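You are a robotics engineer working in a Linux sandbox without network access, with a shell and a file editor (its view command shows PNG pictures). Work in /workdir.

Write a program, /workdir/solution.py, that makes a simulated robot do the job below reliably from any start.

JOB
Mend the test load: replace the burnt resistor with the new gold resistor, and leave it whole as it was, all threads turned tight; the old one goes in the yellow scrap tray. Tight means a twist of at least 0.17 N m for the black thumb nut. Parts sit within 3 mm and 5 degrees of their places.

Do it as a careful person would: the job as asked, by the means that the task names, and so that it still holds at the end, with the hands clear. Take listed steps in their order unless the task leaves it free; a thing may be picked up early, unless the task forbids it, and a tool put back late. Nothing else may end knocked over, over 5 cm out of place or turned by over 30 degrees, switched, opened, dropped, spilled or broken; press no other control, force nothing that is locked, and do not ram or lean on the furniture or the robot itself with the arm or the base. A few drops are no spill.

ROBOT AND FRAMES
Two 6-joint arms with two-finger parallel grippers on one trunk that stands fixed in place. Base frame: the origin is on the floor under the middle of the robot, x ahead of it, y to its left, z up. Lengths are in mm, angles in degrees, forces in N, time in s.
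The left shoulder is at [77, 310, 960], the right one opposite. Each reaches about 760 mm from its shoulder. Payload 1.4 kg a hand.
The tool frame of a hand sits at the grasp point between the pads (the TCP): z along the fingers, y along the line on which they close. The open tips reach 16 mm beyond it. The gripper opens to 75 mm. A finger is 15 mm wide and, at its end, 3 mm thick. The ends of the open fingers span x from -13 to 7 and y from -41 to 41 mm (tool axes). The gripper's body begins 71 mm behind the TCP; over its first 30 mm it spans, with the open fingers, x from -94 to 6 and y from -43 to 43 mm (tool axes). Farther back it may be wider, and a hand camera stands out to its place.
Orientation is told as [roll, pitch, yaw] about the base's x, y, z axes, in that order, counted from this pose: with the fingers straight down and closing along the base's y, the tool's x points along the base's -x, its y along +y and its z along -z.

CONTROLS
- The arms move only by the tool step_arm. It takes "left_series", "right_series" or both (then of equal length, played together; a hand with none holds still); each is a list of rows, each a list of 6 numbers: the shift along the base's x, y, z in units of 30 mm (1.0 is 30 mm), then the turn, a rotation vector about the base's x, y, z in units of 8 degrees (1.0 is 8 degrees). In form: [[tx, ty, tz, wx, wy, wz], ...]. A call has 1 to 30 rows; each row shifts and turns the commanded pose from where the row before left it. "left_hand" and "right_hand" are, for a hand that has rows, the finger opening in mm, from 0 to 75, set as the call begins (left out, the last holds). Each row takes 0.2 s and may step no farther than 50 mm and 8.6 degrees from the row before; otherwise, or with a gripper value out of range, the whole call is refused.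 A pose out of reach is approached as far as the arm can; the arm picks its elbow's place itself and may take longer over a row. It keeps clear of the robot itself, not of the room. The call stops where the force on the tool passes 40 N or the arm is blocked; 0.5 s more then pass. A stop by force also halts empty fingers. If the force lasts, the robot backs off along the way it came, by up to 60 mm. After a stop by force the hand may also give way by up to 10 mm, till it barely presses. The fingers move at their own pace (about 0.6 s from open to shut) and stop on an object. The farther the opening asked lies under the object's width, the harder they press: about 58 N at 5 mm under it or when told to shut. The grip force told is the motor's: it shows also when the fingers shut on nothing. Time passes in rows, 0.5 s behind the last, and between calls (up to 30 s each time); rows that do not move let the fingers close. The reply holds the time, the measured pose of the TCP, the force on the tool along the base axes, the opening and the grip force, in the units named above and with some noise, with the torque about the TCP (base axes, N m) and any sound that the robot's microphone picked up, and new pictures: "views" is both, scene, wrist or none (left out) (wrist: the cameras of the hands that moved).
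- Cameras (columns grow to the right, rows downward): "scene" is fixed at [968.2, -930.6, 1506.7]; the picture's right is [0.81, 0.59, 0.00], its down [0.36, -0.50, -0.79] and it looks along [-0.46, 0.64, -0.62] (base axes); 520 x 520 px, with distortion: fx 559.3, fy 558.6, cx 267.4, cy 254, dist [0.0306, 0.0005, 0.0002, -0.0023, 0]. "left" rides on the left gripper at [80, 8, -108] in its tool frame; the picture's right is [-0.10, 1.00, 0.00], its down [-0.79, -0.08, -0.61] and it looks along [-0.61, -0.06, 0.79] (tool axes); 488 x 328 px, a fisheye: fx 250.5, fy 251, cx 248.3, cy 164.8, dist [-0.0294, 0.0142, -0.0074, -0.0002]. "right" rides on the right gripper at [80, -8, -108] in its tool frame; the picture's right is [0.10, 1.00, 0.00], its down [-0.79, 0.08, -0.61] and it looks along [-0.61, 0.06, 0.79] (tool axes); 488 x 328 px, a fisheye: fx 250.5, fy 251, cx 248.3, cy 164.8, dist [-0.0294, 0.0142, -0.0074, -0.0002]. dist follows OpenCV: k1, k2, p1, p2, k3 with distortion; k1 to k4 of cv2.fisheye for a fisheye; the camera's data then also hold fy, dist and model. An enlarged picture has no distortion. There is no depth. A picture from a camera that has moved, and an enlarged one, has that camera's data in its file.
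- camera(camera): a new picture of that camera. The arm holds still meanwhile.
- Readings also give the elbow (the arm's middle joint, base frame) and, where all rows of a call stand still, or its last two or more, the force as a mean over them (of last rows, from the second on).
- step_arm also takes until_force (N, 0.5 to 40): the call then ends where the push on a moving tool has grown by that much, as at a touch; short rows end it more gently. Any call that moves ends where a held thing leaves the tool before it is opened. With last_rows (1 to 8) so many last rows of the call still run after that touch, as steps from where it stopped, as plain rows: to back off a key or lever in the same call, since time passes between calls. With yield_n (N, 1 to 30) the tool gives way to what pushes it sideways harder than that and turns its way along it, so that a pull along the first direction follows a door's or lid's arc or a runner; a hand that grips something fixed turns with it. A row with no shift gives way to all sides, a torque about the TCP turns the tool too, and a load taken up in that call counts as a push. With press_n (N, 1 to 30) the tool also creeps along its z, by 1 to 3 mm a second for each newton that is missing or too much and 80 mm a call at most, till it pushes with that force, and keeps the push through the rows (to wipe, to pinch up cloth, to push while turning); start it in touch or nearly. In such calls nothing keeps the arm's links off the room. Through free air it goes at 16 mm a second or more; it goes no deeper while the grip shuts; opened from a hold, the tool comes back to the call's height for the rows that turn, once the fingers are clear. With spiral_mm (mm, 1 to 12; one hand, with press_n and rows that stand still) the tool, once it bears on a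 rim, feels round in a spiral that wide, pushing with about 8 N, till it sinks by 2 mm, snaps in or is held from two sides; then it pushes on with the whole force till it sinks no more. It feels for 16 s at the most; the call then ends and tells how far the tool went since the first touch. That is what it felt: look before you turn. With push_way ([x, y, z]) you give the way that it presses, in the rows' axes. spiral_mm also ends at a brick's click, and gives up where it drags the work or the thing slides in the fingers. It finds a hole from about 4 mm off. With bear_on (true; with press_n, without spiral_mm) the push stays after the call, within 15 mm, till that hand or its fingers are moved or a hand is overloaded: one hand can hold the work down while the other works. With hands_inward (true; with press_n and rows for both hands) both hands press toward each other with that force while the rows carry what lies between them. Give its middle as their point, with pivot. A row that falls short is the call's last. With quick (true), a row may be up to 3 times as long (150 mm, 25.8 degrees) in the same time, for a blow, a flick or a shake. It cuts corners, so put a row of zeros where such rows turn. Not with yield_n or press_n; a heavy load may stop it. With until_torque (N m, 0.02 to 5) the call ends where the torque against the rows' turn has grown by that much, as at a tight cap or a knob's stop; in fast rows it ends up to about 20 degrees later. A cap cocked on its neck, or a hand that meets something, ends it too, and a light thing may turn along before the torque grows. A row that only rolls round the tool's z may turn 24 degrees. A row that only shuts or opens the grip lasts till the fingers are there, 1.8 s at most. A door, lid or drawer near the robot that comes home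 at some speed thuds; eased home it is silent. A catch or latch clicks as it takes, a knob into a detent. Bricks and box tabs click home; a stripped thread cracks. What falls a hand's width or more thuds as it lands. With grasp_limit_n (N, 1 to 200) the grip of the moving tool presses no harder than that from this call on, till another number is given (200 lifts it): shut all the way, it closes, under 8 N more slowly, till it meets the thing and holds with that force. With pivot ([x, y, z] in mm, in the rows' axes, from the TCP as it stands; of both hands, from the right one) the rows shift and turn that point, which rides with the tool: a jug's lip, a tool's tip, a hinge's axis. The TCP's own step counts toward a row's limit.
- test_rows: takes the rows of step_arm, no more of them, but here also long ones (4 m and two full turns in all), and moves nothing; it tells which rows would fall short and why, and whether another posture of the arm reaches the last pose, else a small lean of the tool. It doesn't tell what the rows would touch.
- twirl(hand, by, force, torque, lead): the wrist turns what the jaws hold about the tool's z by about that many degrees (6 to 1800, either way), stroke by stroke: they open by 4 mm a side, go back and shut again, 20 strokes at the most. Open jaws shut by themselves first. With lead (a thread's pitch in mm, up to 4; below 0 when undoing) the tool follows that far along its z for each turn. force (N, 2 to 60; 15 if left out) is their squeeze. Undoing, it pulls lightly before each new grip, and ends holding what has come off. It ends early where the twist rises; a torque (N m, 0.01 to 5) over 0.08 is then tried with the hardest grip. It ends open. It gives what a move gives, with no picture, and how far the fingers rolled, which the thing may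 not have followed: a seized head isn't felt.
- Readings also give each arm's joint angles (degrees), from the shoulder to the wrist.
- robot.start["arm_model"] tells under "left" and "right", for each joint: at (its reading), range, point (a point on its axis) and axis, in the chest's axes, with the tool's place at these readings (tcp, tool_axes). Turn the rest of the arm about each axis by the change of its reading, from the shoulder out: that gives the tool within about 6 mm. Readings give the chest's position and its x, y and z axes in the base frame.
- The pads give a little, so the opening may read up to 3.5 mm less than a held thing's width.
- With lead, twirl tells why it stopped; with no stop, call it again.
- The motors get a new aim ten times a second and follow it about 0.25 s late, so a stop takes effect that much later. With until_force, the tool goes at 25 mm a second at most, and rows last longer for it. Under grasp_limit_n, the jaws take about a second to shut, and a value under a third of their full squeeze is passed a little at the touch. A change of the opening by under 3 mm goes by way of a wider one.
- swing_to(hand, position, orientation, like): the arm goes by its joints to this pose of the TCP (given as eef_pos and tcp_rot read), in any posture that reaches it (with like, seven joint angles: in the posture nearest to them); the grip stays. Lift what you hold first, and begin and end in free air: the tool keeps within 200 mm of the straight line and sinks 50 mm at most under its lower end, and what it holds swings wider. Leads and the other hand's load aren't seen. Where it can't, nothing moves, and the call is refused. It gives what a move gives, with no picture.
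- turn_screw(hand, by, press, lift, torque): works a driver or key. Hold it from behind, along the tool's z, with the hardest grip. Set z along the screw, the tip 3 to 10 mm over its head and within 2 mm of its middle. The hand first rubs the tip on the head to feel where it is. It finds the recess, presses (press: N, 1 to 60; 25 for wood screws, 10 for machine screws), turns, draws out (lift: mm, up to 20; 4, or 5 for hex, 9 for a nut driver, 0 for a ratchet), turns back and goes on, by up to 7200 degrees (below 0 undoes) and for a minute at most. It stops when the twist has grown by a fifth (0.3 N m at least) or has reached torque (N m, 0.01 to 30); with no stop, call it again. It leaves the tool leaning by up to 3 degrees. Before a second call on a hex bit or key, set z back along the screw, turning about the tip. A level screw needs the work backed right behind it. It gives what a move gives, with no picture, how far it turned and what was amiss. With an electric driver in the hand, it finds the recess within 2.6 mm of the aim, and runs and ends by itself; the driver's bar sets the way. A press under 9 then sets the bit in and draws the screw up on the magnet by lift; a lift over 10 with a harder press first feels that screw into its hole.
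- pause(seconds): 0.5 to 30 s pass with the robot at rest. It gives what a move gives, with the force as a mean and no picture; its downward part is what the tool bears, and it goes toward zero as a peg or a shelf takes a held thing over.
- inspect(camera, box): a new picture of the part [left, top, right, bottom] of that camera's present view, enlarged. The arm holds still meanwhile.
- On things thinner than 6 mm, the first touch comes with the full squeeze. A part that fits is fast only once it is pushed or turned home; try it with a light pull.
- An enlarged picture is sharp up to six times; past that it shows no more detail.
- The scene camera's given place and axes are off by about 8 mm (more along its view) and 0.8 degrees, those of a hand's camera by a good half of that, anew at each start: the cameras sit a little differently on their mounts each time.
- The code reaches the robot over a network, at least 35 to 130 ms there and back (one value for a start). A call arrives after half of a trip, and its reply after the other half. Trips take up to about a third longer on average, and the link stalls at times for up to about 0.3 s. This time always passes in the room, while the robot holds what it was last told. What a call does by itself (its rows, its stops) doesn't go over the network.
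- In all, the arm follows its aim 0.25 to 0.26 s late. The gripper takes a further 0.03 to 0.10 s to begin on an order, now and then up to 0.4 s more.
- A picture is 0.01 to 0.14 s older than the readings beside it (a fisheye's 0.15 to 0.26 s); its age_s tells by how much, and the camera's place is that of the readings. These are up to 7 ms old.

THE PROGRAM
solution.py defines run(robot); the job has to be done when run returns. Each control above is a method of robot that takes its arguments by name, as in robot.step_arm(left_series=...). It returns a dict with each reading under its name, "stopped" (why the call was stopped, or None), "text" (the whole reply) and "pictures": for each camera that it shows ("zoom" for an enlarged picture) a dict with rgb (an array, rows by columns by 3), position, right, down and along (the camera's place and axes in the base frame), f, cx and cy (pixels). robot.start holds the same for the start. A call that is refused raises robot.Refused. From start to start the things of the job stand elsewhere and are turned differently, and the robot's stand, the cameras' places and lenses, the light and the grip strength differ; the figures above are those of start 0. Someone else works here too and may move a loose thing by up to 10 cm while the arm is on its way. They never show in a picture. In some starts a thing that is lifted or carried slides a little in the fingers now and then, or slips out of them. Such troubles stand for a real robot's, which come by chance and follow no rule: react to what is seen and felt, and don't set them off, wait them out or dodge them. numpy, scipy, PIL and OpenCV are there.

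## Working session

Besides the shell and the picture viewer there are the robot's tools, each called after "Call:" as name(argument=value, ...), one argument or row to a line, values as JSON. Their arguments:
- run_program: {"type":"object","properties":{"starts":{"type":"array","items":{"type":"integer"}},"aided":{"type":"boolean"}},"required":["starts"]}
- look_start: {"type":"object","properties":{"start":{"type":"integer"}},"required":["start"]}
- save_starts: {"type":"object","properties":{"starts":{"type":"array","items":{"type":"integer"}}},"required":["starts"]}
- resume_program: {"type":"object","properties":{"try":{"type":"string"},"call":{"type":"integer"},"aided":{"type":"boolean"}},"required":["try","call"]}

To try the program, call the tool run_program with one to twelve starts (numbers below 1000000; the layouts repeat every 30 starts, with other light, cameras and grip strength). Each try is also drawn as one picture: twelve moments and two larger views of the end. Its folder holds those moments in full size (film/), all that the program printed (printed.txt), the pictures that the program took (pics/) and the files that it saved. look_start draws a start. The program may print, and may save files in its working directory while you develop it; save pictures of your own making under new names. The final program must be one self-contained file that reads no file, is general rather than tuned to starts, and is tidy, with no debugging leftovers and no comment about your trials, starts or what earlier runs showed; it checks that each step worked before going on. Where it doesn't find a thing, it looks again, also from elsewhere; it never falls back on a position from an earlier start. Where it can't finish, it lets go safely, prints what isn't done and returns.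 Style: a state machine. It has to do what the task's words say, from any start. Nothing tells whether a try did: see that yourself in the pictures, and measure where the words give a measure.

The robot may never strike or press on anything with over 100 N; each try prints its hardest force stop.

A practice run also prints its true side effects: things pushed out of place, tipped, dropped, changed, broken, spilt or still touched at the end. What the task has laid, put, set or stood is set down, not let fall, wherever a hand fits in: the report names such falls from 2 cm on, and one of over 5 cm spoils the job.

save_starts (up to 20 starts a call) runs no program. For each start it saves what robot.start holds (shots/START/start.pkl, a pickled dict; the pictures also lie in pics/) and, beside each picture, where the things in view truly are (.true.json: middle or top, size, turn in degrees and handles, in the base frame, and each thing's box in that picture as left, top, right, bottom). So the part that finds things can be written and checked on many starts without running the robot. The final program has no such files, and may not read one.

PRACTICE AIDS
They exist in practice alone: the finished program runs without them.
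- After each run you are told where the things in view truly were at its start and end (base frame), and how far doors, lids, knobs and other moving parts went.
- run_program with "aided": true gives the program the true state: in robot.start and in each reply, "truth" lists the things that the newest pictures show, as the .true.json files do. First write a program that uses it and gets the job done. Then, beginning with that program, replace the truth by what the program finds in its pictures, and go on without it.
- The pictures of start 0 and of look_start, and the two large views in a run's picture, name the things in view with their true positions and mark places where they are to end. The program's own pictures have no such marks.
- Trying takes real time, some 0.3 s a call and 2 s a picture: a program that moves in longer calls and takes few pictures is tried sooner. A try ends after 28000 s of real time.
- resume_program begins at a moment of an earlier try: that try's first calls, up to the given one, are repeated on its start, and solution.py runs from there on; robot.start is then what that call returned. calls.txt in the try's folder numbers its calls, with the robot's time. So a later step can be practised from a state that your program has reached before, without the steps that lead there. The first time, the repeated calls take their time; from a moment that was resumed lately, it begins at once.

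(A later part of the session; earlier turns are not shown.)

```bash
cd /workdir; cat dev/vlib.py; cat dev/e6.py; cat dev/mont.py; cat dev/mk.sh; cat tab.py
```

```text
import numpy as np, cv2, json, pickle, glob
from scipy.spatial.transform import Rotation as Rot
from scipy.optimize import least_squares
def rot(v): return Rot.from_rotvec(np.asarray(v,float),degrees=True).as_matrix()
def rvec(R): return Rot.from_matrix(R).as_rotvec(degrees=True)
def loadpic(f):
    f=f[:-4] if f.endswith('.png') else f
    d=json.load(open(f+'.json')); d['rgb']=cv2.imread(f+'.png')[:,:,::-1].copy(); return d
class Cam:
    def __init__(s,d):
        s.d=d; s.rgb=d['rgb']; s.c=np.array(d['position'],float)
        R=np.array([d['right'],d['down'],d['along']],float).T; u,_,vt=np.linalg.svd(R); s.R=u@vt
        s.f=np.array([d['f'],d.get('fy',d['f'])]); s.pp=np.array([d['cx'],d['cy']]); s.model=d.get('model'); s.k=np.array(d.get('dist',[0]*5),float)
    def proj(s,P):
        X=(np.atleast_2d(P)-s.c)@s.R
        if s.model=='fisheye':
            r=np.hypot(X[:,0],X[:,1])+1e-9; t=np.arctan2(r,X[:,2]); t2=t*t; k=s.k
            return X[:,:2]*(t*(1+t2*(k[0]+t2*(k[1]+t2*(k[2]+t2*k[3]))))/r)[:,None]*s.f+s.pp
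        x=X[:,:2]/np.maximum(X[:,2:],1e-3)
        if s.model=='radial':
            k=s.k; r2=(x*x).sum(1); g=1+r2*(k[0]+r2*(k[1]+r2*k[4]))
            x=x*g[:,None]+np.c_[2*k[2]*x[:,0]*x[:,1]+k[3]*(r2+2*x[:,0]**2),k[2]*(r2+2*x[:,1]**2)+2*k[3]*x[:,0]*x[:,1]]
        return x*s.f+s.pp
    def ray(s,uv):
        x=(np.atleast_2d(uv)-s.pp)/s.f
        if s.model=='fisheye':
            d=np.hypot(x[:,0],x[:,1])+1e-9; t=d.copy(); k=s.k
            for i in range(8): t2=t*t; t=d/(1+t2*(k[0]+t2*(k[1]+t2*(k[2]+t2*k[3]))))
            X=np.c_[x*(np.sin(t)/d)[:,None],np.cos(t)]
        else: X=np.c_[x,np.ones(len(x))]
        X=X@s.R.T; return X/np.linalg.norm(X,axis=1)[:,None]
    def hit(s,uv,z):
        r=s.ray(uv); return s.c+r*((z-s.c[2])/r[:,2])[:,None]
    def ortho(s,o,ex,ey,w,h,res):
        u,v=np.meshgrid(np.arange(-w/2,w/2,res),np.arange(-h/2,h/2,res))
        P=np.array(o)+u.reshape(-1,1)*np.array(ex)+v.reshape(-1,1)*np.array(ey)
        uv=s.proj(P).astype(np.float32).reshape(*u.shape,2)
        return cv2.remap(s.rgb,uv[...,0],uv[...,1],cv2.INTER_CUBIC)
    def pnp(s,P,uv):
        P=np.array(P,float); c0=s.c.copy(); R0=s.R.copy()
        def f(x):
            s.c=c0+x[:3]; s.R=rot(x[3:])@R0; return (s.proj(P)-uv).ravel()
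        r=least_squares(f,np.zeros(6),loss='soft_l1'); f(r.x); return r.x,np.abs(r.fun).max()

RED=np.array([1,-.5,-.5]); LIGHT=np.ones(3)/3; GOLD=np.array([.5,.5,-1])
def seg(a,b,out,w,step=3.,trim=1.):
    a=np.array(a,float); b=np.array(b,float); L=np.linalg.norm(b-a); d=(b-a)/L
    n=max(1,int(round((L-2*trim)/step))); t=trim+(np.arange(n)+.5)/n*(L-2*trim)
    return np.c_[a+t[:,None]*d,np.tile(np.r_[d,out,w],(n,1))]
def cover_outline(eye):
    E=[]
    for s in(-1,1):
        z=-3 if eye[0]*s>46 else 0
        E.append(seg([s*46,-88,z],[s*46,88,z],[s,0,0] if z==0 else [0,0,-1],RED))
        z=-3 if eye[1]*s>88 else 0
        E.append(seg([-46,s*88,z],[46,s*88,z],[0,s,0] if z==0 else [0,0,-1],RED,step=2))
    return np.vstack(E)
def cover_slots(eye,hw=1.6):
    E=[]
    for s in(-1,1):
        for y in range(-56,57,8):
            for t in(-1,1):
                E.append(seg([s*14,y+t*hw,0],[s*38,y+t*hw,0],[0,-t,0],[1,0,0],step=7,trim=2))
                E.append(seg([s*26+t*12,y-hw,0],[s*26+t*12,y+hw,0],[-t,0,0],[1,0,0]))
    return np.vstack(E)
def measure(cam,E,R,t,reach,minstep=6):
    P=E[:,:3]@R.T+t; uv=cam.proj(P); d=cam.proj(P+.2*E[:,3:6]@R.T)-uv; o=cam.proj(P+.2*E[:,6:9]@R.T)-uv
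    n=np.c_[-d[:,1],d[:,0]]; n/=np.linalg.norm(n,axis=1)[:,None]+1e-12; n*=np.sign((n*o).sum(1))[:,None]
    tg=np.c_[-n[:,1],n[:,0]]
    k=np.arange(-reach-1.5,reach+1.6,.5); img=cam.rgb.astype(np.float32); prof=0
    for a in(-1,0,1):
        S=(uv[:,None]+a*tg[:,None]+k[None,:,None]*n[:,None]).astype(np.float32)
        prof=prof+(cv2.remap(img,S[...,0],S[...,1],cv2.INTER_CUBIC,borderMode=cv2.BORDER_REPLICATE)*E[:,None,9:12]).sum(2)/3
    g=prof[:,:-4]-prof[:,4:]; kk=k[2:-2]
    i=np.argmax((g*np.exp(-.5*(kk/reach)**2))[:,1:-1],1)+1; r=np.arange(len(E))
    a,b,c=g[r,i-1],g[r,i],g[r,i+1]; off=kk[i]+.5*np.clip(.5*(a-c)/np.minimum(a-2*b+c,-1e-6),-1,1)
    h,w=img.shape[:2]
    ok=(b>minstep)&(b>=a)&(b>=c)&(uv>3).all(1)&(uv<[w-4,h-4]).all(1)&((P-cam.c)@cam.R[:,2]>10)
    return uv+off[:,None]*n,n,ok,b
def fit(cam,model,R,t,reaches):
    for reach in reaches:
        E=model((cam.c-t)@R); q,n,ok,b=measure(cam,E,R,t,reach)
        E,q,n=E[ok],q[ok],n[ok]; sc=max(reach/3,.4)
        for it in range(5):
            A=E[:,:3]@R.T; r=((cam.proj(A+t)-q)*n).sum(1)
            G=np.stack([((cam.proj(A+t+.01*e)-q)*n).sum(1)-r for e in np.eye(3)],1)/.01
            J=np.c_[G,np.cross(A,G)*np.pi/180]; w=1/(1+(r/sc)**2)**2
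            H=J.T@(J*w[:,None])+np.diag([1e-3]*3+[1e-2]*3); x=-np.linalg.solve(H,J.T@(w*r))
            t=t+x[:3]; R=rot(x[3:])@R
    return R,t,r,q
def boxof(a,pts,m=10):
    T=a.R; c=a.p+T@np.array([80,8,-108.])
    Rc=T@np.array([[-.1,1,0],[-.79,-.08,-.61],[-.61,-.06,.79]]).T
    X=(np.array(pts)-c)@Rc; r=np.hypot(X[:,0],X[:,1]); th=np.arctan2(r,X[:,2])
    uv=250*X[:,:2]*(th/r)[:,None]+[248,165]
    lo=np.maximum(uv.min(0)-m,0); hi=np.minimum(uv.max(0)+m,[488,328])
    return [lo[0],lo[1],hi[0],hi[1]]
def run(robot):
    a=Arm(robot,'left'); b=Arm(robot,'right')
    C=np.array([t['centre'] for t in robot.start['truth'] if t['name']=='red vented cover'][0]); C[2]=855
    corners=C+np.array([[sx*46,sy*88,0] for sx in(-1,1) for sy in(-1,1)])
    if b.p[1]>-200: b.go([230,-300,b.p[2]],tool(0,0))
    a.go([320,170,1030],tool(0,0)); a.cam()
    a.go([C[0]-70,C[1]+150,1010],tool(0,-5)); a.cam()
    a.go([C[0]-40,C[1]+330,1010],tool(0,0)); a.cam()
    az=np.degrees(np.arctan2(C[1]+72-300,C[0]-60))
    poses=[([-30,60,100],0,10),([0,72,45],az+90,25),([0,72,45],az+45,25),([0,72,45],az,25),([0,72,45],az-45,25),([0,72,45],az-90,25),([0,72,45],az,25),([0,0,55],0,30),([0,-72,50],-45,33),([0,20,70],-90,30),([-20,190,50],-90,10)]
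    for p,y,l in poses:
        a.go(C+p,tool(y,l)); a.show(f'{y} {l}')
        a.zoom(boxof(a,corners,20))
    a.go(C+[-40,165,10],tool(-20,0))
    for w in (60,24,0):
        a.rows([np.zeros(6)]*2,hand=w); a.zoom([248-70,140-40,248+70,140+40] if w>30 else [212,110,284,182])
    save()
import cv2,numpy as np,sys
def mont(ims,cols,size,out,labels=None):
    o=[]
    for i,im in enumerate(ims):
        if isinstance(im,str):
            lab=im.split('/')[-1][:-4]; im=cv2.imread(im)
        else: lab=labels[i] if labels else ''
        h,w=im.shape[:2]; s=min(size[0]/w,size[1]/h)
        im=cv2.resize(im,(int(w*s),int(h*s)),interpolation=cv2.INTER_CUBIC if s>1 else cv2.INTER_AREA)
        c=np.zeros((size[1],size[0],3),np.uint8); c[:im.shape[0],:im.shape[1]]=im
        cv2.putText(c,str(lab),(4,16),0,0.5,(0,255,255),1); o.append(c)
    while len(o)%cols: o.append(o[0]*0)
    cv2.imwrite(out,np.vstack([np.hstack(o[i:i+cols]) for i in range(0,len(o),cols)]),[cv2.IMWRITE_JPEG_QUALITY,92])
if __name__=='__main__':
    mont(sys.argv[4:],int(sys.argv[1]),(int(sys.argv[2]),int(sys.argv[3])),'/workdir/tmp/a.jpg')
#!/bin/bash
cd /workdir; cat "$@" > solution.py
import json,pickle,sys
import numpy as np
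def truth(s):
    out={}
    for c in ['scene','left','right']:
        for t in json.load(open(f'shots/{s}/pics/000_{c}.true.json'))['things']:
            k=(t['name'],tuple(t.get('centre',t.get('top',[]))))
            out.setdefault(k,dict(t,seen=[]))
            if 'box' in t: out[k]['seen'].append(c)
    return list(out.values())
if __name__=='__main__':
  for s in range(30):
    T=truth(s)
    st=pickle.load(open(f'shots/{s}/start.pkl','rb'))
    cov=[t for t in T if t['name']=='red vented cover']
    c=np.array(cov[0]['centre']) if cov else None
    g=[t for t in T if t['name']=='gold resistor' and t['centre'][2]!=826]
    b=[t for t in T if t['name']=='burnt resistor']
    y=[t for t in T if t['name']=='yellow scrap tray']
    print(s,'cov',c,cov[0]['yaw'],''.join(x[0] for x in cov[0]['seen']),'| new',[(t['centre'],t['yaw'],t['tilt'],''.join(x[0] for x in t['seen'])) for t in g],'| b',[t['centre'][1]-c[1] for t in b],'| tray',[(t['centre'][:2],t['yaw']) for t in y],'| L',np.round(st['left_eef_pos']),'R',np.round(st['right_eef_pos']),np.round(st['right_tcp_rot']),'cam',np.round(st['pictures']['scene']['position']))
```

```bash
cd /workdir; cat dev/an7.py; cat dev/an8.py; cat dev/an6.py; cat dev/e5.py
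```

```text
import sys; sys.path.insert(0,'dev')
from vlib import *
np.set_printoptions(precision=2,suppress=True,linewidth=200)
ALL=pickle.load(open('tmp/err6.pkl','rb'))
# add start 2
L=pickle.load(open('runs/005_start2/log.pkl','rb')); fs=sorted(glob.glob('runs/005_start2/pics/*zoom.png'))[:24]
o=[]
for i,((rd,pt,R,t),f) in enumerate(zip(pickle.load(open('tmp/err2.pkl','rb')),fs)):
    if i in(12,15,23): continue
    c=Cam(loadpic(f)); o.append((rd,c.c,c.R,np.array([410,0,855.])+(c.c-t)@R,R.T@c.R,300))
ALL[2]=o
J=[0,1,3,4,5,6]
def T(R,p): M=np.eye(4); M[:3,:3]=R; M[:3,3]=p; return M
for mode in ['off','off+sag','off+base','off+sag+base']:
 print('=====',mode)
 for s,D in ALL.items():
    am=pickle.load(open(f'shots/{s}/start.pkl','rb'))['arm_model']['left']
    at=np.array(am['at'])[J]; pt=np.array(am['point'])[J]+[0,0,960]; ax=np.array(am['axis'])[J]; ax/=np.linalg.norm(ax,axis=1)[:,None]
    if s==1 and mode=='off': print(pt,ax)
    def fk(q,full=False):
        M=np.eye(4); ps=[]; As=[]
        for i in range(6):
            ps.append(M[:3,:3]@pt[i]+M[:3,3]); As.append(M[:3,:3]@ax[i])
            R=rot(ax[i]*(q[i]-at[i])); M=M@T(R,pt[i]-R@pt[i])
        return (M,np.array(ps),np.array(As)) if full else M
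    D=[d for d in D if d[5]>220]
    def res(x):
        out=[]
        for rd,c,Rc,ct,Rt,n in D:
            q=np.array(rd['left_joint angles'])[J]; M,ps,As=fk(q,True)
            tcp=np.array(rd['left_eef_pos']); com=(tcp+2*ps[4])/3
            tau=np.array([np.cross(com-ps[i],[0,0,-1])@As[i] for i in range(6)])/400
            dq=x[:6]+(x[12:18]*tau if 'sag' in mode else 0)
            B=T(rot(x[18:21]),x[21:24]+np.array([60,300,920])-rot(x[18:21])@[60,300,920]) if 'base' in mode else np.eye(4)
            P=B@fk(q+dq)@np.linalg.inv(M)@T(Rc,c)@T(rot(x[9:12]),x[6:9])
            Q=T(Rt,ct); a=np.array([0,0,140,1.])
            out.append(np.r_[(P@a-Q@a)[:3],rvec(P[:3,:3]@Rt.T)*3])
        return np.array(out)
    sig=np.r_[[3]*6,[4]*3,[.5]*3,[1.5]*6,[3]*3,[10]*3]
    r=least_squares(lambda x:np.r_[res(x).ravel()/.7,x/sig],np.zeros(24),loss='soft_l1'); e=res(r.x)
    print(s,'rms',e[:,:3].std(0),(e[:,3:]/3).std(0),'dq',r.x[:6],'cam',r.x[6:12],'sag',r.x[12:18] if 'sag' in mode else '','base',r.x[18:] if 'base' in mode else '')
import sys; sys.path.insert(0,'dev')
from vlib import *
from mont import mont
np.set_printoptions(precision=2,suppress=True,linewidth=200)
R0=np.diag([-1.,1,-1])
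def rpy(a): return Rot.from_euler('xyz',a,degrees=True).as_matrix()@R0
CAM={1:[3.0,-5.0,-1.5],5:[-3.8,-.6,-3.5],10:[1.9,4.6,5.5],13:[0.05,3.05,4.4]}
data=[]
for s in CAM:
    L=pickle.load(open(f'runs/009_start{s}/log.pkl','rb'))
    fs=sorted(glob.glob(f'runs/009_start{s}/pics/*zoom.png'))[-3:]
    reads=[L[i-1][2] for i,l in enumerate(L) if l[0]=='inspect'][-3:]
    for f,rd,wc in zip(fs,reads,(60,24,0)):
        c=Cam(loadpic(f)); R=rpy(rd['left_tcp_rot']); p=np.array(rd['left_eef_pos'])
        c.c=(c.c-p)@R; c.R=R.T@c.R
        if wc==60: print(s,c.c,[round(float(v),4) for v in c.R.T.ravel()])
        data.append((s,c,wc,wc))
def seg(a,b,out,w,step,trim):
    a=np.array(a,float);b=np.array(b,float);n=6;d=(b-a)/np.linalg.norm(b-a)
    return np.c_[a+(np.arange(n)[:,None]+.5)/n*(b-a),np.tile(np.r_[d,out,w],(n,1))]
def fingers(w,x):
    E=[]
    for s in(-1,1):
        y=s*w/2
        E.append(seg([x[0],y+s*.3,16],[x[0],y+s*2.3,16],[1,0,1],-LIGHT,step=.4,trim=0))
        E.append(seg([6,y+s*x[1],13],[6,y+s*x[2],2],[0,s,0],-LIGHT,step=1.45,trim=0))
        if w>20:
            E.append(seg([3,y+s*x[3],16],[-4,y+s*x[3],16],[0,-s,0],-LIGHT,step=1.5,trim=0))
            E.append(seg([-8,y+s*x[4],13],[-16,y+s*x[5],1.5],[0,-s,0],-LIGHT,step=2,trim=0))
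    return np.vstack(E)
def fit_t(cam,E,t,reaches):
    for reach in reaches:
        q,n,ok,b=measure(cam,E,np.eye(3),t,reach)
        t=least_squares(lambda u:np.r_[((cam.proj(E[ok,:3]+u)-q[ok])*n[ok]).sum(1),(u-t)*.05],t,loss='cauchy',f_scale=max(reach/4,.5)).x
    return t,q,n,ok
if __name__=='__main__':
  x=np.array([5,3.3,7,0,0,0.]); ims=[]
  T={s:-data[3*i][1].R@np.array(CAM[s]) for i,s in enumerate(CAM)}; T0=dict(T)
  for it,reach in enumerate([20,12,8,5,3,3,2,2]):
    M=[measure(c,fingers(w,x),np.eye(3),T[s],reach*c.f[0]/1500+1) for s,c,w,wc in data]
    def res(z):
        o=[]
        for (s,c,w,wc),(q,n,ok,b) in zip(data,M):
            k=list(CAM).index(s); E=fingers(w,z[:6])
            o.append((((c.proj(E[:,:3]+z[6+3*k:9+3*k])-q)*n).sum(1)*ok)*1500/c.f[0])
        return np.r_[np.concatenate(o),(z[6:]-np.concatenate(list(T0.values())))*.5,z[3]*50]
    r=least_squares(res,np.r_[x,np.concatenate(list(T.values()))],loss='cauchy',f_scale=max(reach/3,1)); x=r.x[:6]; T={s:r.x[6+3*k:9+3*k] for k,s in enumerate(CAM)}
  print(x,np.median(abs(r.fun)))
  for s in CAM: print(s,T[s],T0[s])
  for (s,c,w,wc) in data:
    im=cv2.resize(c.rgb[:,:,::-1],None,fx=1,fy=1)
    for u in c.proj(fingers(w,x)[:,:3]+T[s]): cv2.circle(im,tuple(np.round(u).astype(int)),1,(0,0,255),-1)
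    ims.append(im)
  mont(ims[:6],3,(488,488),'tmp/a.jpg')
import sys; sys.path.insert(0,'dev')
from vlib import *
from mont import mont
np.set_printoptions(precision=2,suppress=True,linewidth=200)
R0=np.diag([-1.,1,-1])
ALL={}
for s,C in [(1,[410,-50]),(5,[510,100]),(10,[360,100]),(13,[460,50])]:
  L=pickle.load(open(f'runs/009_start{s}/log.pkl','rb'))
  fs=sorted(glob.glob(f'runs/009_start{s}/pics/*zoom.png'))[:11]
  reads=[L[i-1][2] for i,l in enumerate(L) if l[0]=='inspect'][:11]
  C=np.array(C+[855.]); out=[]; prev=None
  print('start',s)
  for f,rd in zip(fs,reads):
    c=Cam(loadpic(f)); best=None
    for k in range(12):
        g=np.random.RandomState(k)
        if prev is not None and k<3: R,t=prev[0],prev[1]+g.randn(3)*2*(k>0)
        else: R,t=rot(g.randn(3)*2),C+g.randn(3)*5
        try:
            R,t,r,q=fit(c,cover_outline,R,t,[25,16,10,6,3])
            R,t,r,q=fit(c,lambda e:np.vstack([cover_outline(e),cover_slots(e)]),R,t,[3,2,1.5,1.5])
        except Exception: continue
        n=(abs(r)<.5).sum()
        if best is None or n>best[0]: best=(n,R,t,r)
        if n>280: break
    n,R,t,r=best; prev=(R,t)
    p=np.array(rd['left_eef_pos']); ptrue=C+(p-t)@R
    print(f[-12:-9],np.array(rd['left_joint angles']).round(0),'| d',ptrue-p,'rot',rvec(R.T),'n',len(r),n)
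    out.append((rd,c.c,c.R,C+(c.c-t)@R,R.T@c.R,n))
  ALL[s]=out
pickle.dump(ALL,open('tmp/err6.pkl','wb'))
ims=[]
for s in (1,5,10,13):
    fs=sorted(glob.glob(f'runs/009_start{s}/pics/*.png'))[3:]
    ims+=fs[:3]+fs[-3:-1]
mont(ims,5,(400,300),'tmp/a.jpg')
def tr(r,name):
    return [(t['centre'],t['yaw'],t['tilt']) for t in r.get('truth',[]) if t['name']==name]
def run(robot):
    a=Arm(robot,'left')
    G=np.array([-2.,0,11]); az=-33
    def look(k):
        r=a.zoom([198,100,298,200]); print('N',k,tr(r,'black thumb nut')[:1],tr(r,'red vented cover'))
    def turn(by,dz,hand,wait,**kw):
        n=int(np.ceil(abs(by)/24))
        a.rows([np.zeros(6)]*wait+[[0,0,dz/n,0,0,by/n]]*n,hand=hand,quick=True,pivot=list(a.R@G),**kw)
    a.rel([0,0,0],[0,0,180],pivot=list(a.R@G)); look('turned')
    a.rel([-1,0,-12],step=4); look('down'); a.show()
    n=np.array(tr(a.r,'black thumb nut')[0][0]) if 'truth' in a.r else None
    r=a.zoom([218,90,278,170]); n=np.array(tr(r,'black thumb nut')[0][0])
    a.rel([411-n[0],71-n[1],0]); look('side')
    a.rel([0,0,-(n[2]-869)-2],step=2); look('down'); a.show()
    for k in range(12):
        turn(-180,-.5,0,5 if k else 0,grasp_limit_n=8); a.show('turned')
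        turn(180,-.5 if k<5 else 0,38,2)
        if k in(0,1,2,5,9,10,11): look(k)
    a.rel([0,0,0],[0,0,-60],pivot=list(a.R@G))
    for g in (6,8,10,13,16,20,28,40,200):
        a.rows([np.zeros(6)]*2,hand=0,grasp_limit_n=g); a.show(f'G{g} shut')
        for i in range(3):
            a.rel([0,0,0],[0,0,-16],turn=4,pivot=list(a.R@G),still=0); print('G',g,a.g,a.m,a.r['left_tcp_rot'],a.w,a.r.get('sound'),[l for l in a.r['text'].split('\n') if 'sound' in l or 'heard' in l])
        turn(48,0,38,3); look(f'g{g}')
    print(a.r['text'])
    save()
```

View /workdir/tmp/a.jpg

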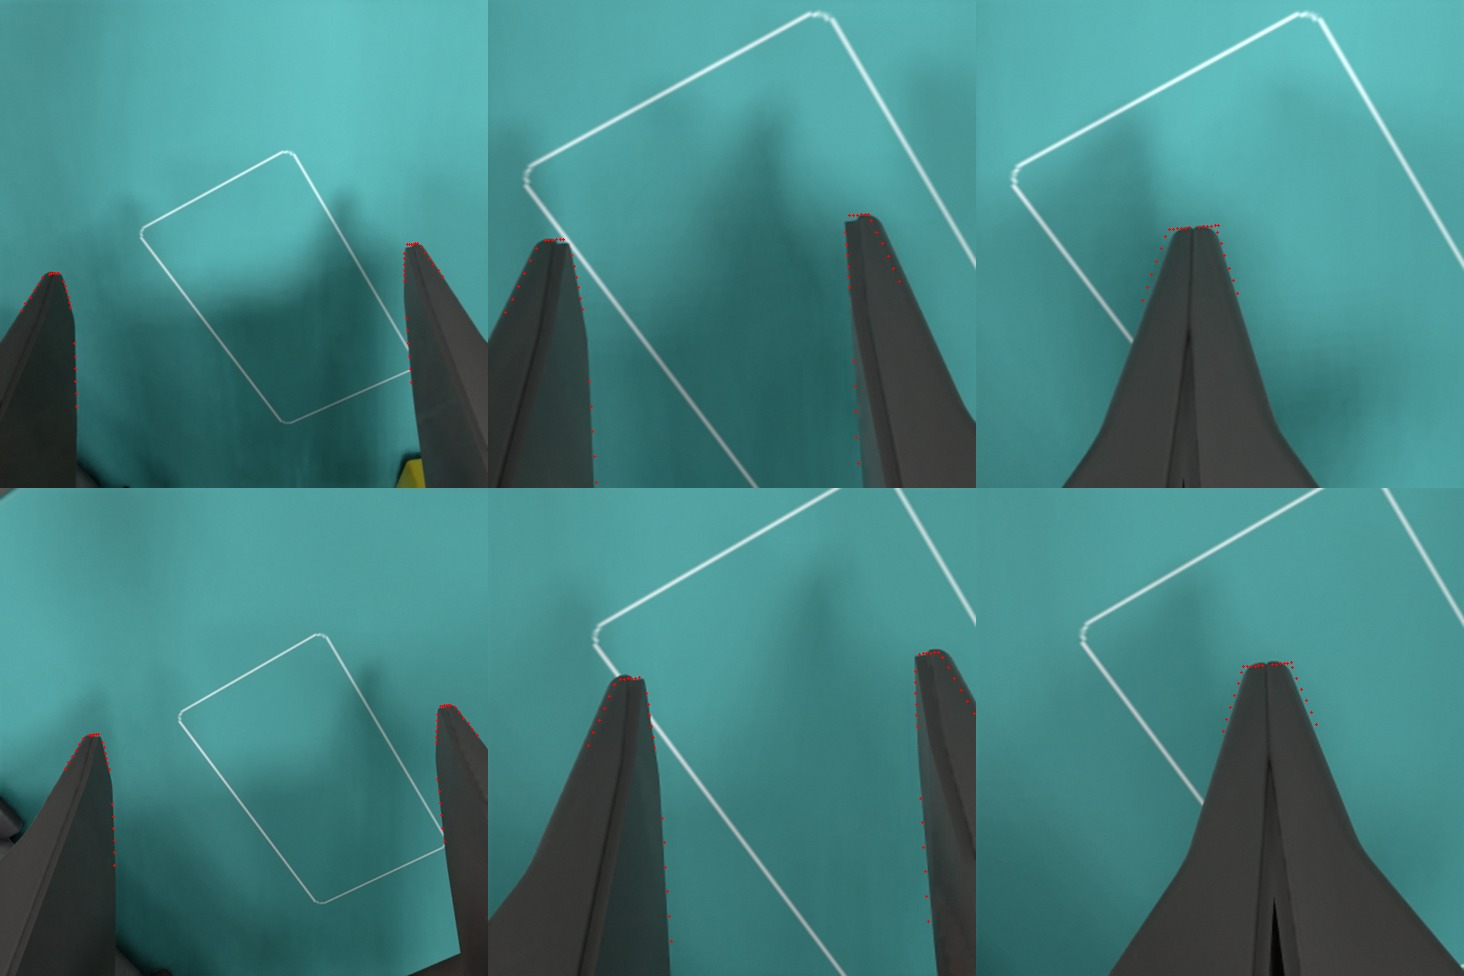

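```bash
cd /workdir; ls runs/009_start1/pics | head -60; python3 tab.py | cut -c1-230; cat runs/009_start1/pics/$(ls runs/009_start1/pics | grep json | tail -1)
```

```text
000_left.json
000_left.png
000_right.json
000_right.png
000_scene.json
000_scene.png
003_left.json
003_left.png
005_left.json
005_left.png
008_left.json
008_left.png
010_zoom.json
010_zoom.png
013_zoom.json
013_zoom.png
015_zoom.json
015_zoom.png
017_zoom.json
017_zoom.png
020_zoom.json
020_zoom.png
022_zoom.json
022_zoom.png
025_zoom.json
025_zoom.png
027_zoom.json
027_zoom.png
029_zoom.json
029_zoom.png
032_zoom.json
032_zoom.png
034_zoom.json
034_zoom.png
038_zoom.json
038_zoom.png
040_zoom.json
040_zoom.png
042_zoom.json
042_zoom.png
0 cov [460.   0. 864.] -90.0 slr | new [([545.0, 171.0, 816.0], -128.0, 14, 'sl')] | b [np.float64(0.0)] | tray [([460.0, -175.0], -90.0)] | L [ 272.  446. 1027.] R [ 249. -114. 1028.] [ 0. -0.  0.] cam [ 968. -931. 1507.]
1 cov [410. -50. 864.] -90.0 slr | new [([495.0, 137.0, 815.0], -34.0, 16, 'sr')] | b [np.float64(0.0)] | tray [([410.0, -225.0], -90.0)] | L [ 308.  301. 1027.] R [ 281. -179. 1028.] [0. 0. 0.] cam [ -560. -1126.  1384.]
2 cov [410.   0. 864.] -90.0 slr | new [([365.0, 167.0, 818.0], 99.0, 0, 'slr')] | b [] | tray [([410.0, -175.0], -90.0)] | L [ 274.  443. 1025.] R [ 251. -105. 1028.] [0. 0. 0.] cam [ 926. -897. 1562.]
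3 cov [410. 100. 864.] -90.0 slr | new [([323.0, 258.0, 818.0], 82.0, 0, 'slr')] | b [np.float64(0.0)] | tray [([410.0, -75.0], -90.0)] | L [ 290.  164. 1029.] R [ 257.  -94. 1028.] [-0. -0.  1.] cam [ 856. -932. 1333.]
4 cov [510. 150. 864.] -90.0 slr | new [([430.0, 177.0, 818.0], 30.0, 0, 'slr')] | b [np.float64(0.0)] | tray [([510.0, -25.0], -90.0)] | L [ 280.  181. 1028.] R [ 307. -301.  884.] [-0.  0.  0.] cam [  31.    8. 1486.]
5 cov [510. 100. 864.] -90.0 slr | new [([407.0, 98.0, 816.0], 136.0, 15, 'slr')] | b [np.float64(0.0)] | tray [([510.0, -75.0], -90.0)] | L [ 294.  158. 1028.] R [ 309. -300.  884.] [ 0. -0.  0.] cam [ -62. -886. 1214.]
6 cov [460. 150. 864.] -90.0 slr | new [([508.0, 359.0, 818.0], -86.0, 0, 'sr')] | b [np.float64(0.0)] | tray [([460.0, -25.0], -90.0)] | L [ 318.  234. 1028.] R [ 308. -299.  884.] [ 0. -0.  0.] cam [ 839. -970. 1213.]
7 cov [410.   0. 864.] -90.0 slr | new [([354.0, 118.0, 818.0], -108.0, 0, 'lr')] | b [np.float64(0.0)] | tray [([456.0, -155.0], 99.0)] | L [ 308.  299. 1027.] R [ 254. -105. 1028.] [-0. -0.  0.] cam [  908. -1041.  1240.]
8 cov [410. 150. 864.] -90.0 slr | new [([292.0, 111.0, 809.0], 177.0, 90, 'slr')] | b [] | tray [([410.0, -25.0], -90.0)] | L [ 292.  266. 1028.] R [ 238. -465. 1035.] [-1. -0. -0.] cam [  24.   20. 1481.]
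9 cov [460.   0. 864.] -90.0 slr | new [([505.0, 256.0, 814.0], -130.0, 11, 'slr')] | b [np.float64(0.0)] | tray [([460.0, -175.0], -90.0)] | L [ 308.  300. 1028.] R [ 282. -179. 1028.] [0. 0. 0.] cam [  927. -1097.  1138.]
10 cov [360. 100. 864.] -90.0 sl | new [([288.0, 320.0, 818.0], -78.0, 0, 'sl')] | b [np.float64(0.0)] | tray [] | L [ 282.  178. 1028.] R [ 498. -300.  875.] [-0. -0. -0.] cam [ 889. -664. 1684.]
11 cov [410.   0. 864.] -90.0 slr | new [([476.0, 167.0, 818.0], 16.0, 0, 'slr')] | b [np.float64(0.0)] | tray [([410.0, -175.0], -90.0)] | L [ 308.  299. 1027.] R [ 248. -116. 1028.] [-0. -0.  0.] cam [  852. -1045.  1302.]
12 cov [410. 100. 864.] -90.0 slr | new [([382.0, 269.0, 818.0], -105.0, 0, 'lr')] | b [np.float64(0.0)] | tray [([410.0, -75.0], -90.0)] | L [ 292.  164. 1028.] R [ 261.  -80. 1028.] [0. 0. 0.] cam [  780. -1032.  1210.]
13 cov [460.  50. 864.] -90.0 slr | new [([480.0, 242.0, 818.0], -38.0, 0, 'slr')] | b [np.float64(0.0)] | tray [([469.0, -121.0], -112.0)] | L [ 292.  162. 1028.] R [ 260.  -87. 1028.] [ 0. -0.  0.] cam [ -54. -933. 1270.]
14 cov [360. 100. 864.] -90.0 sl | new [([260.0, 123.0, 817.0], -94.0, 16, 'sl')] | b [np.float64(0.0)] | tray [] | L [ 286.  172. 1028.] R [ 497. -299.  886.] [0. 0. 0.] cam [  18.   -0. 1474.]
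15 cov [410.   0. 864.] -90.0 slr | new [([439.0, 143.0, 818.0], -179.0, 0, 'slr')] | b [] | tray [([410.0, -175.0], -90.0)] | L [ 251.  106. 1028.] R [ 289. -169. 1028.] [-0. -0.  0.] cam [ 905. -826. 1559.]
16 cov [510. 150. 864.] -90.0 slr | new [([604.0, 119.0, 815.0], -53.0, 11, 'slr')] | b [np.float64(0.0)] | tray [([510.0, -25.0], -90.0)] | L [ 286.  175. 1028.] R [ 309. -301.  884.] [-0. -0.  0.] cam [ 867. -961. 1166.]
17 cov [410.   0. 864.] -90.0 slr | new [([322.0, 103.0, 818.0], -145.0, 0, 'slr')] | b [] | tray [([410.0, -175.0], -90.0)] | L [ 263.   88. 1027.] R [ 304. -144. 1028.] [ 0. -1.  0.] cam [ 908. -731. 1661.]
18 cov [510. 100. 864.] -90.0 slr | new [([513.0, 357.0, 809.0], 142.0, 90, 'sr')] | b [np.float64(0.0)] | tray [([510.0, -75.0], -90.0)] | L [ 282.  180. 1028.] R [ 267.  -82. 1027.] [ 2. -2.  0.] cam [ 992. -839. 1444.]
19 cov [460.  50. 864.] -90.0 slr | new [([485.0, 264.0, 818.0], 19.0, 0, 'slr')] | b [np.float64(0.0)] | tray [([460.0, -125.0], -90.0)] | L [ 302.  145. 1028.] R [ 252. -108. 1028.] [ 0. -0.  0.] cam [ 954. -987. 1302.]
20 cov [510. 100. 864.] -90.0 slr | new [([417.0, 220.0, 818.0], 37.0, 0, 'slr')] | b [np.float64(0.0)] | tray [([510.0, -75.0], -90.0)] | L [ 278.  184. 1029.] R [ 309. -301.  884.] [-0. -0.  0.] cam [ 945. -550. 1683.]
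21 cov [360. 100. 864.] -90.0 sl | new [([314.0, 310.0, 818.0], -13.0, 0, 'sl')] | b [np.float64(0.0)] | tray [] | L [ 319.  233. 1028.] R [ 498. -300.  875.] [ 0. -0.  0.] cam [  20.   34. 1483.]
22 cov [410. 150. 864.] -90.0 slr | new [([433.0, 295.0, 818.0], 89.0, 0, 'sl')] | b [np.float64(0.0)] | tray [([410.0, -25.0], -90.0)] | L [ 273.  192. 1028.] R [ 238. -465. 1035.] [-1. -0. -0.] cam [ 922.  619. 1171.]
23 cov [410.   0. 864.] -90.0 slr | new [([310.0, 114.0, 817.0], 109.0, 15, 'slr')] | b [np.float64(0.0)] | tray [([410.0, -175.0], -90.0)] | L [ 260.   85. 1028.] R [ 252. -107. 1028.] [ 0. -0.  0.] cam [ 926. -772. 1637.]
24 cov [460.   0. 864.] -90.0 slr | new [([480.0, 297.0, 810.0], -91.0, 0, 'slr')] | b [np.float64(0.0)] | tray [([460.0, -175.0], -90.0)] | L [ 308.  299. 1027.] R [ 291. -164. 1028.] [ 0. -0.  0.] cam [  945. -1008.  1134.]
25 cov [510. 100. 864.] -90.0 slr | new [([410.0, 36.0, 817.0], 72.0, 15, 'slr')] | b [np.float64(0.0)] | tray [([510.0, -75.0], -90.0)] | L [ 279.  183. 1028.] R [ 309. -301.  884.] [-0. -0.  0.] cam [  872. -1002.  1168.]
26 cov [410. 100. 864.] -90.0 slr | new [([392.0, 315.0, 818.0], -113.0, 0, 'sl')] | b [] | tray [([410.0, -75.0], -90.0)] | L [ 285.  174. 1028.] R [ 390. -222.  884.] [-0. -0.  0.] cam [  781. -1004.  1290.]
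27 cov [460. 100. 864.] -90.0 slr | new [([427.0, 232.0, 818.0], 77.0, 0, 'lr')] | b [np.float64(0.0)] | tray [([460.0, -75.0], -90.0)] | L [ 292.  163. 1028.] R [ 260.  -86. 1028.] [ 0. -0.  0.] cam [ 1008. -1264.  1178.]
28 cov [460.  50. 864.] -90.0 slr | new [([373.0, -40.0, 818.0], 178.0, 0, 'slr')] | b [np.float64(0.0)] | tray [([460.0, -125.0], -90.0)] | L [ 298.  153. 1028.] R [ 309. -301.  884.] [-0. -0.  0.] cam [ 870. -705. 1640.]
29 cov [360. 150. 864.] -90.0 sl | new [([312.0, 284.0, 818.0], 74.0, 0, 'sl')] | b [np.float64(0.0)] | tray [] | L [ 310.  244. 1028.] R [ 498. -300.  885.] [ 0. -0.  0.] cam [  23.   20. 1480.]
{"position": [299.1, 150.3, 974.9], "right": [0.4418, 0.8971, 0.0028], "down": [0.7099, -0.3516, 0.6102], "along": [0.5483, -0.2677, -0.7922], "f": 1656.5, "cx": 246.0, "cy": 372.2, "age_s": 0.226}
```

```bash
cd /workdir; ls runs/008_start2/pics | grep png | tr '\n' ' '; python3 dev/mont.py 3 520 400 runs/009_start1/pics/003_left.png runs/009_start5/pics/003_left.png runs/009_start10/pics/003_left.png runs/009_start13/pics/010_zoom.png $(ls runs/009_start5/pics/*zoom.png | sed -n '4p;2p;9p') $(ls runs/008_start2/pics/*zoom.png | tail -18 | head -2)
```

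```text
158_zoom.png 160_zoom.png 162_zoom.png 163_zoom.png 165_zoom.png 167_zoom.png 171_zoom.png 174_zoom.png 178_zoom.png 186_zoom.png 197_zoom.png 201_zoom.png 204_zoom.png 212_zoom.png 218_zoom.png 225_zoom.png 231_zoom.png 238_zoom.png 244_zoom.png 251_zoom.png 257_zoom.png 264_zoom.png [ WARN:0@0.036] global loadsave.cpp:275 findDecoder imread_('runs/009_start5/pics/003_left.png'): can't open/read file: check file path/integrity
Traceback (most recent call last):
  File "/workdir/dev/mont.py", line 15, in <module>
    mont(sys.argv[4:],int(sys.argv[1]),(int(sys.argv[2]),int(sys.argv[3])),'/workdir/tmp/a.jpg')
    ~~~~^^^^^^^^^^^^^^^^^^^^^^^^^^^^^^^^^^^^^^^^^^^^^^^^^^^^^^^^^^^^^^^^^^^^^^^^^^^^^^^^^^^^^^^^
  File "/workdir/dev/mont.py", line 8, in mont
    h,w=im.shape[:2]; s=min(size[0]/w,size[1]/h)
        ^^^^^^^^
AttributeError: 'NoneType' object has no attribute 'shape'
```

View /workdir/tmp/a.jpg

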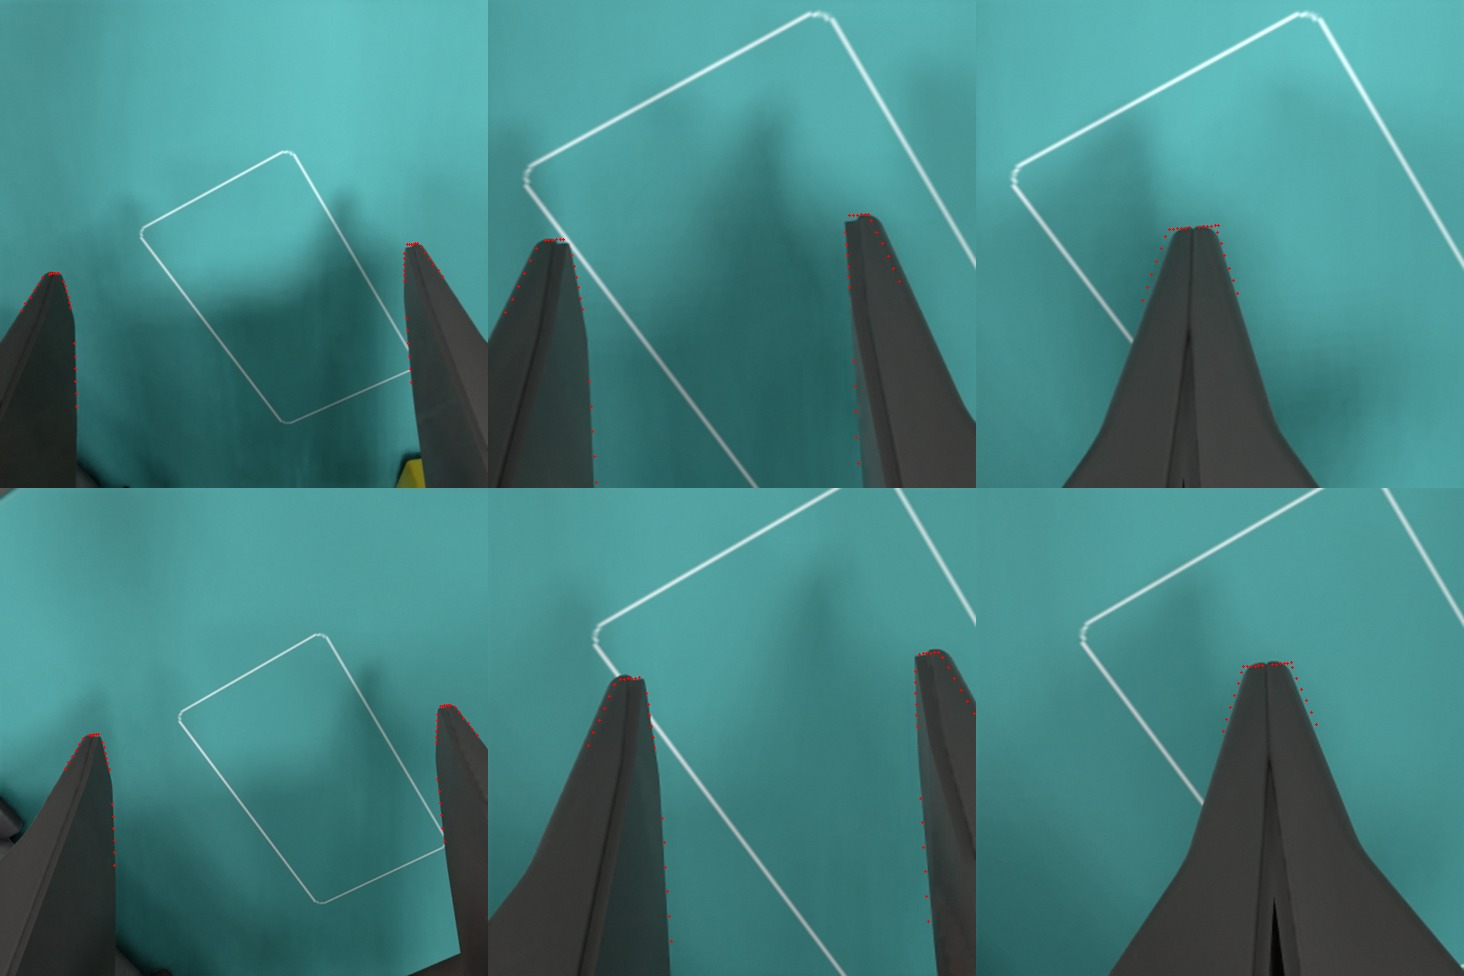

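```bash
cd /workdir; python3 dev/mont.py 3 520 400 $(for s in 1 5 10; do ls runs/009_start$s/pics/*left.png | sed -n 2p; done) $(ls runs/009_start13/pics/*zoom.png | sed -n 1p) $(ls runs/009_start5/pics/*zoom.png | sed -n '4p;2p;9p') runs/008_start2/pics/160_zoom.png runs/008_start2/pics/165_zoom.png
```

```text
(no output)
```

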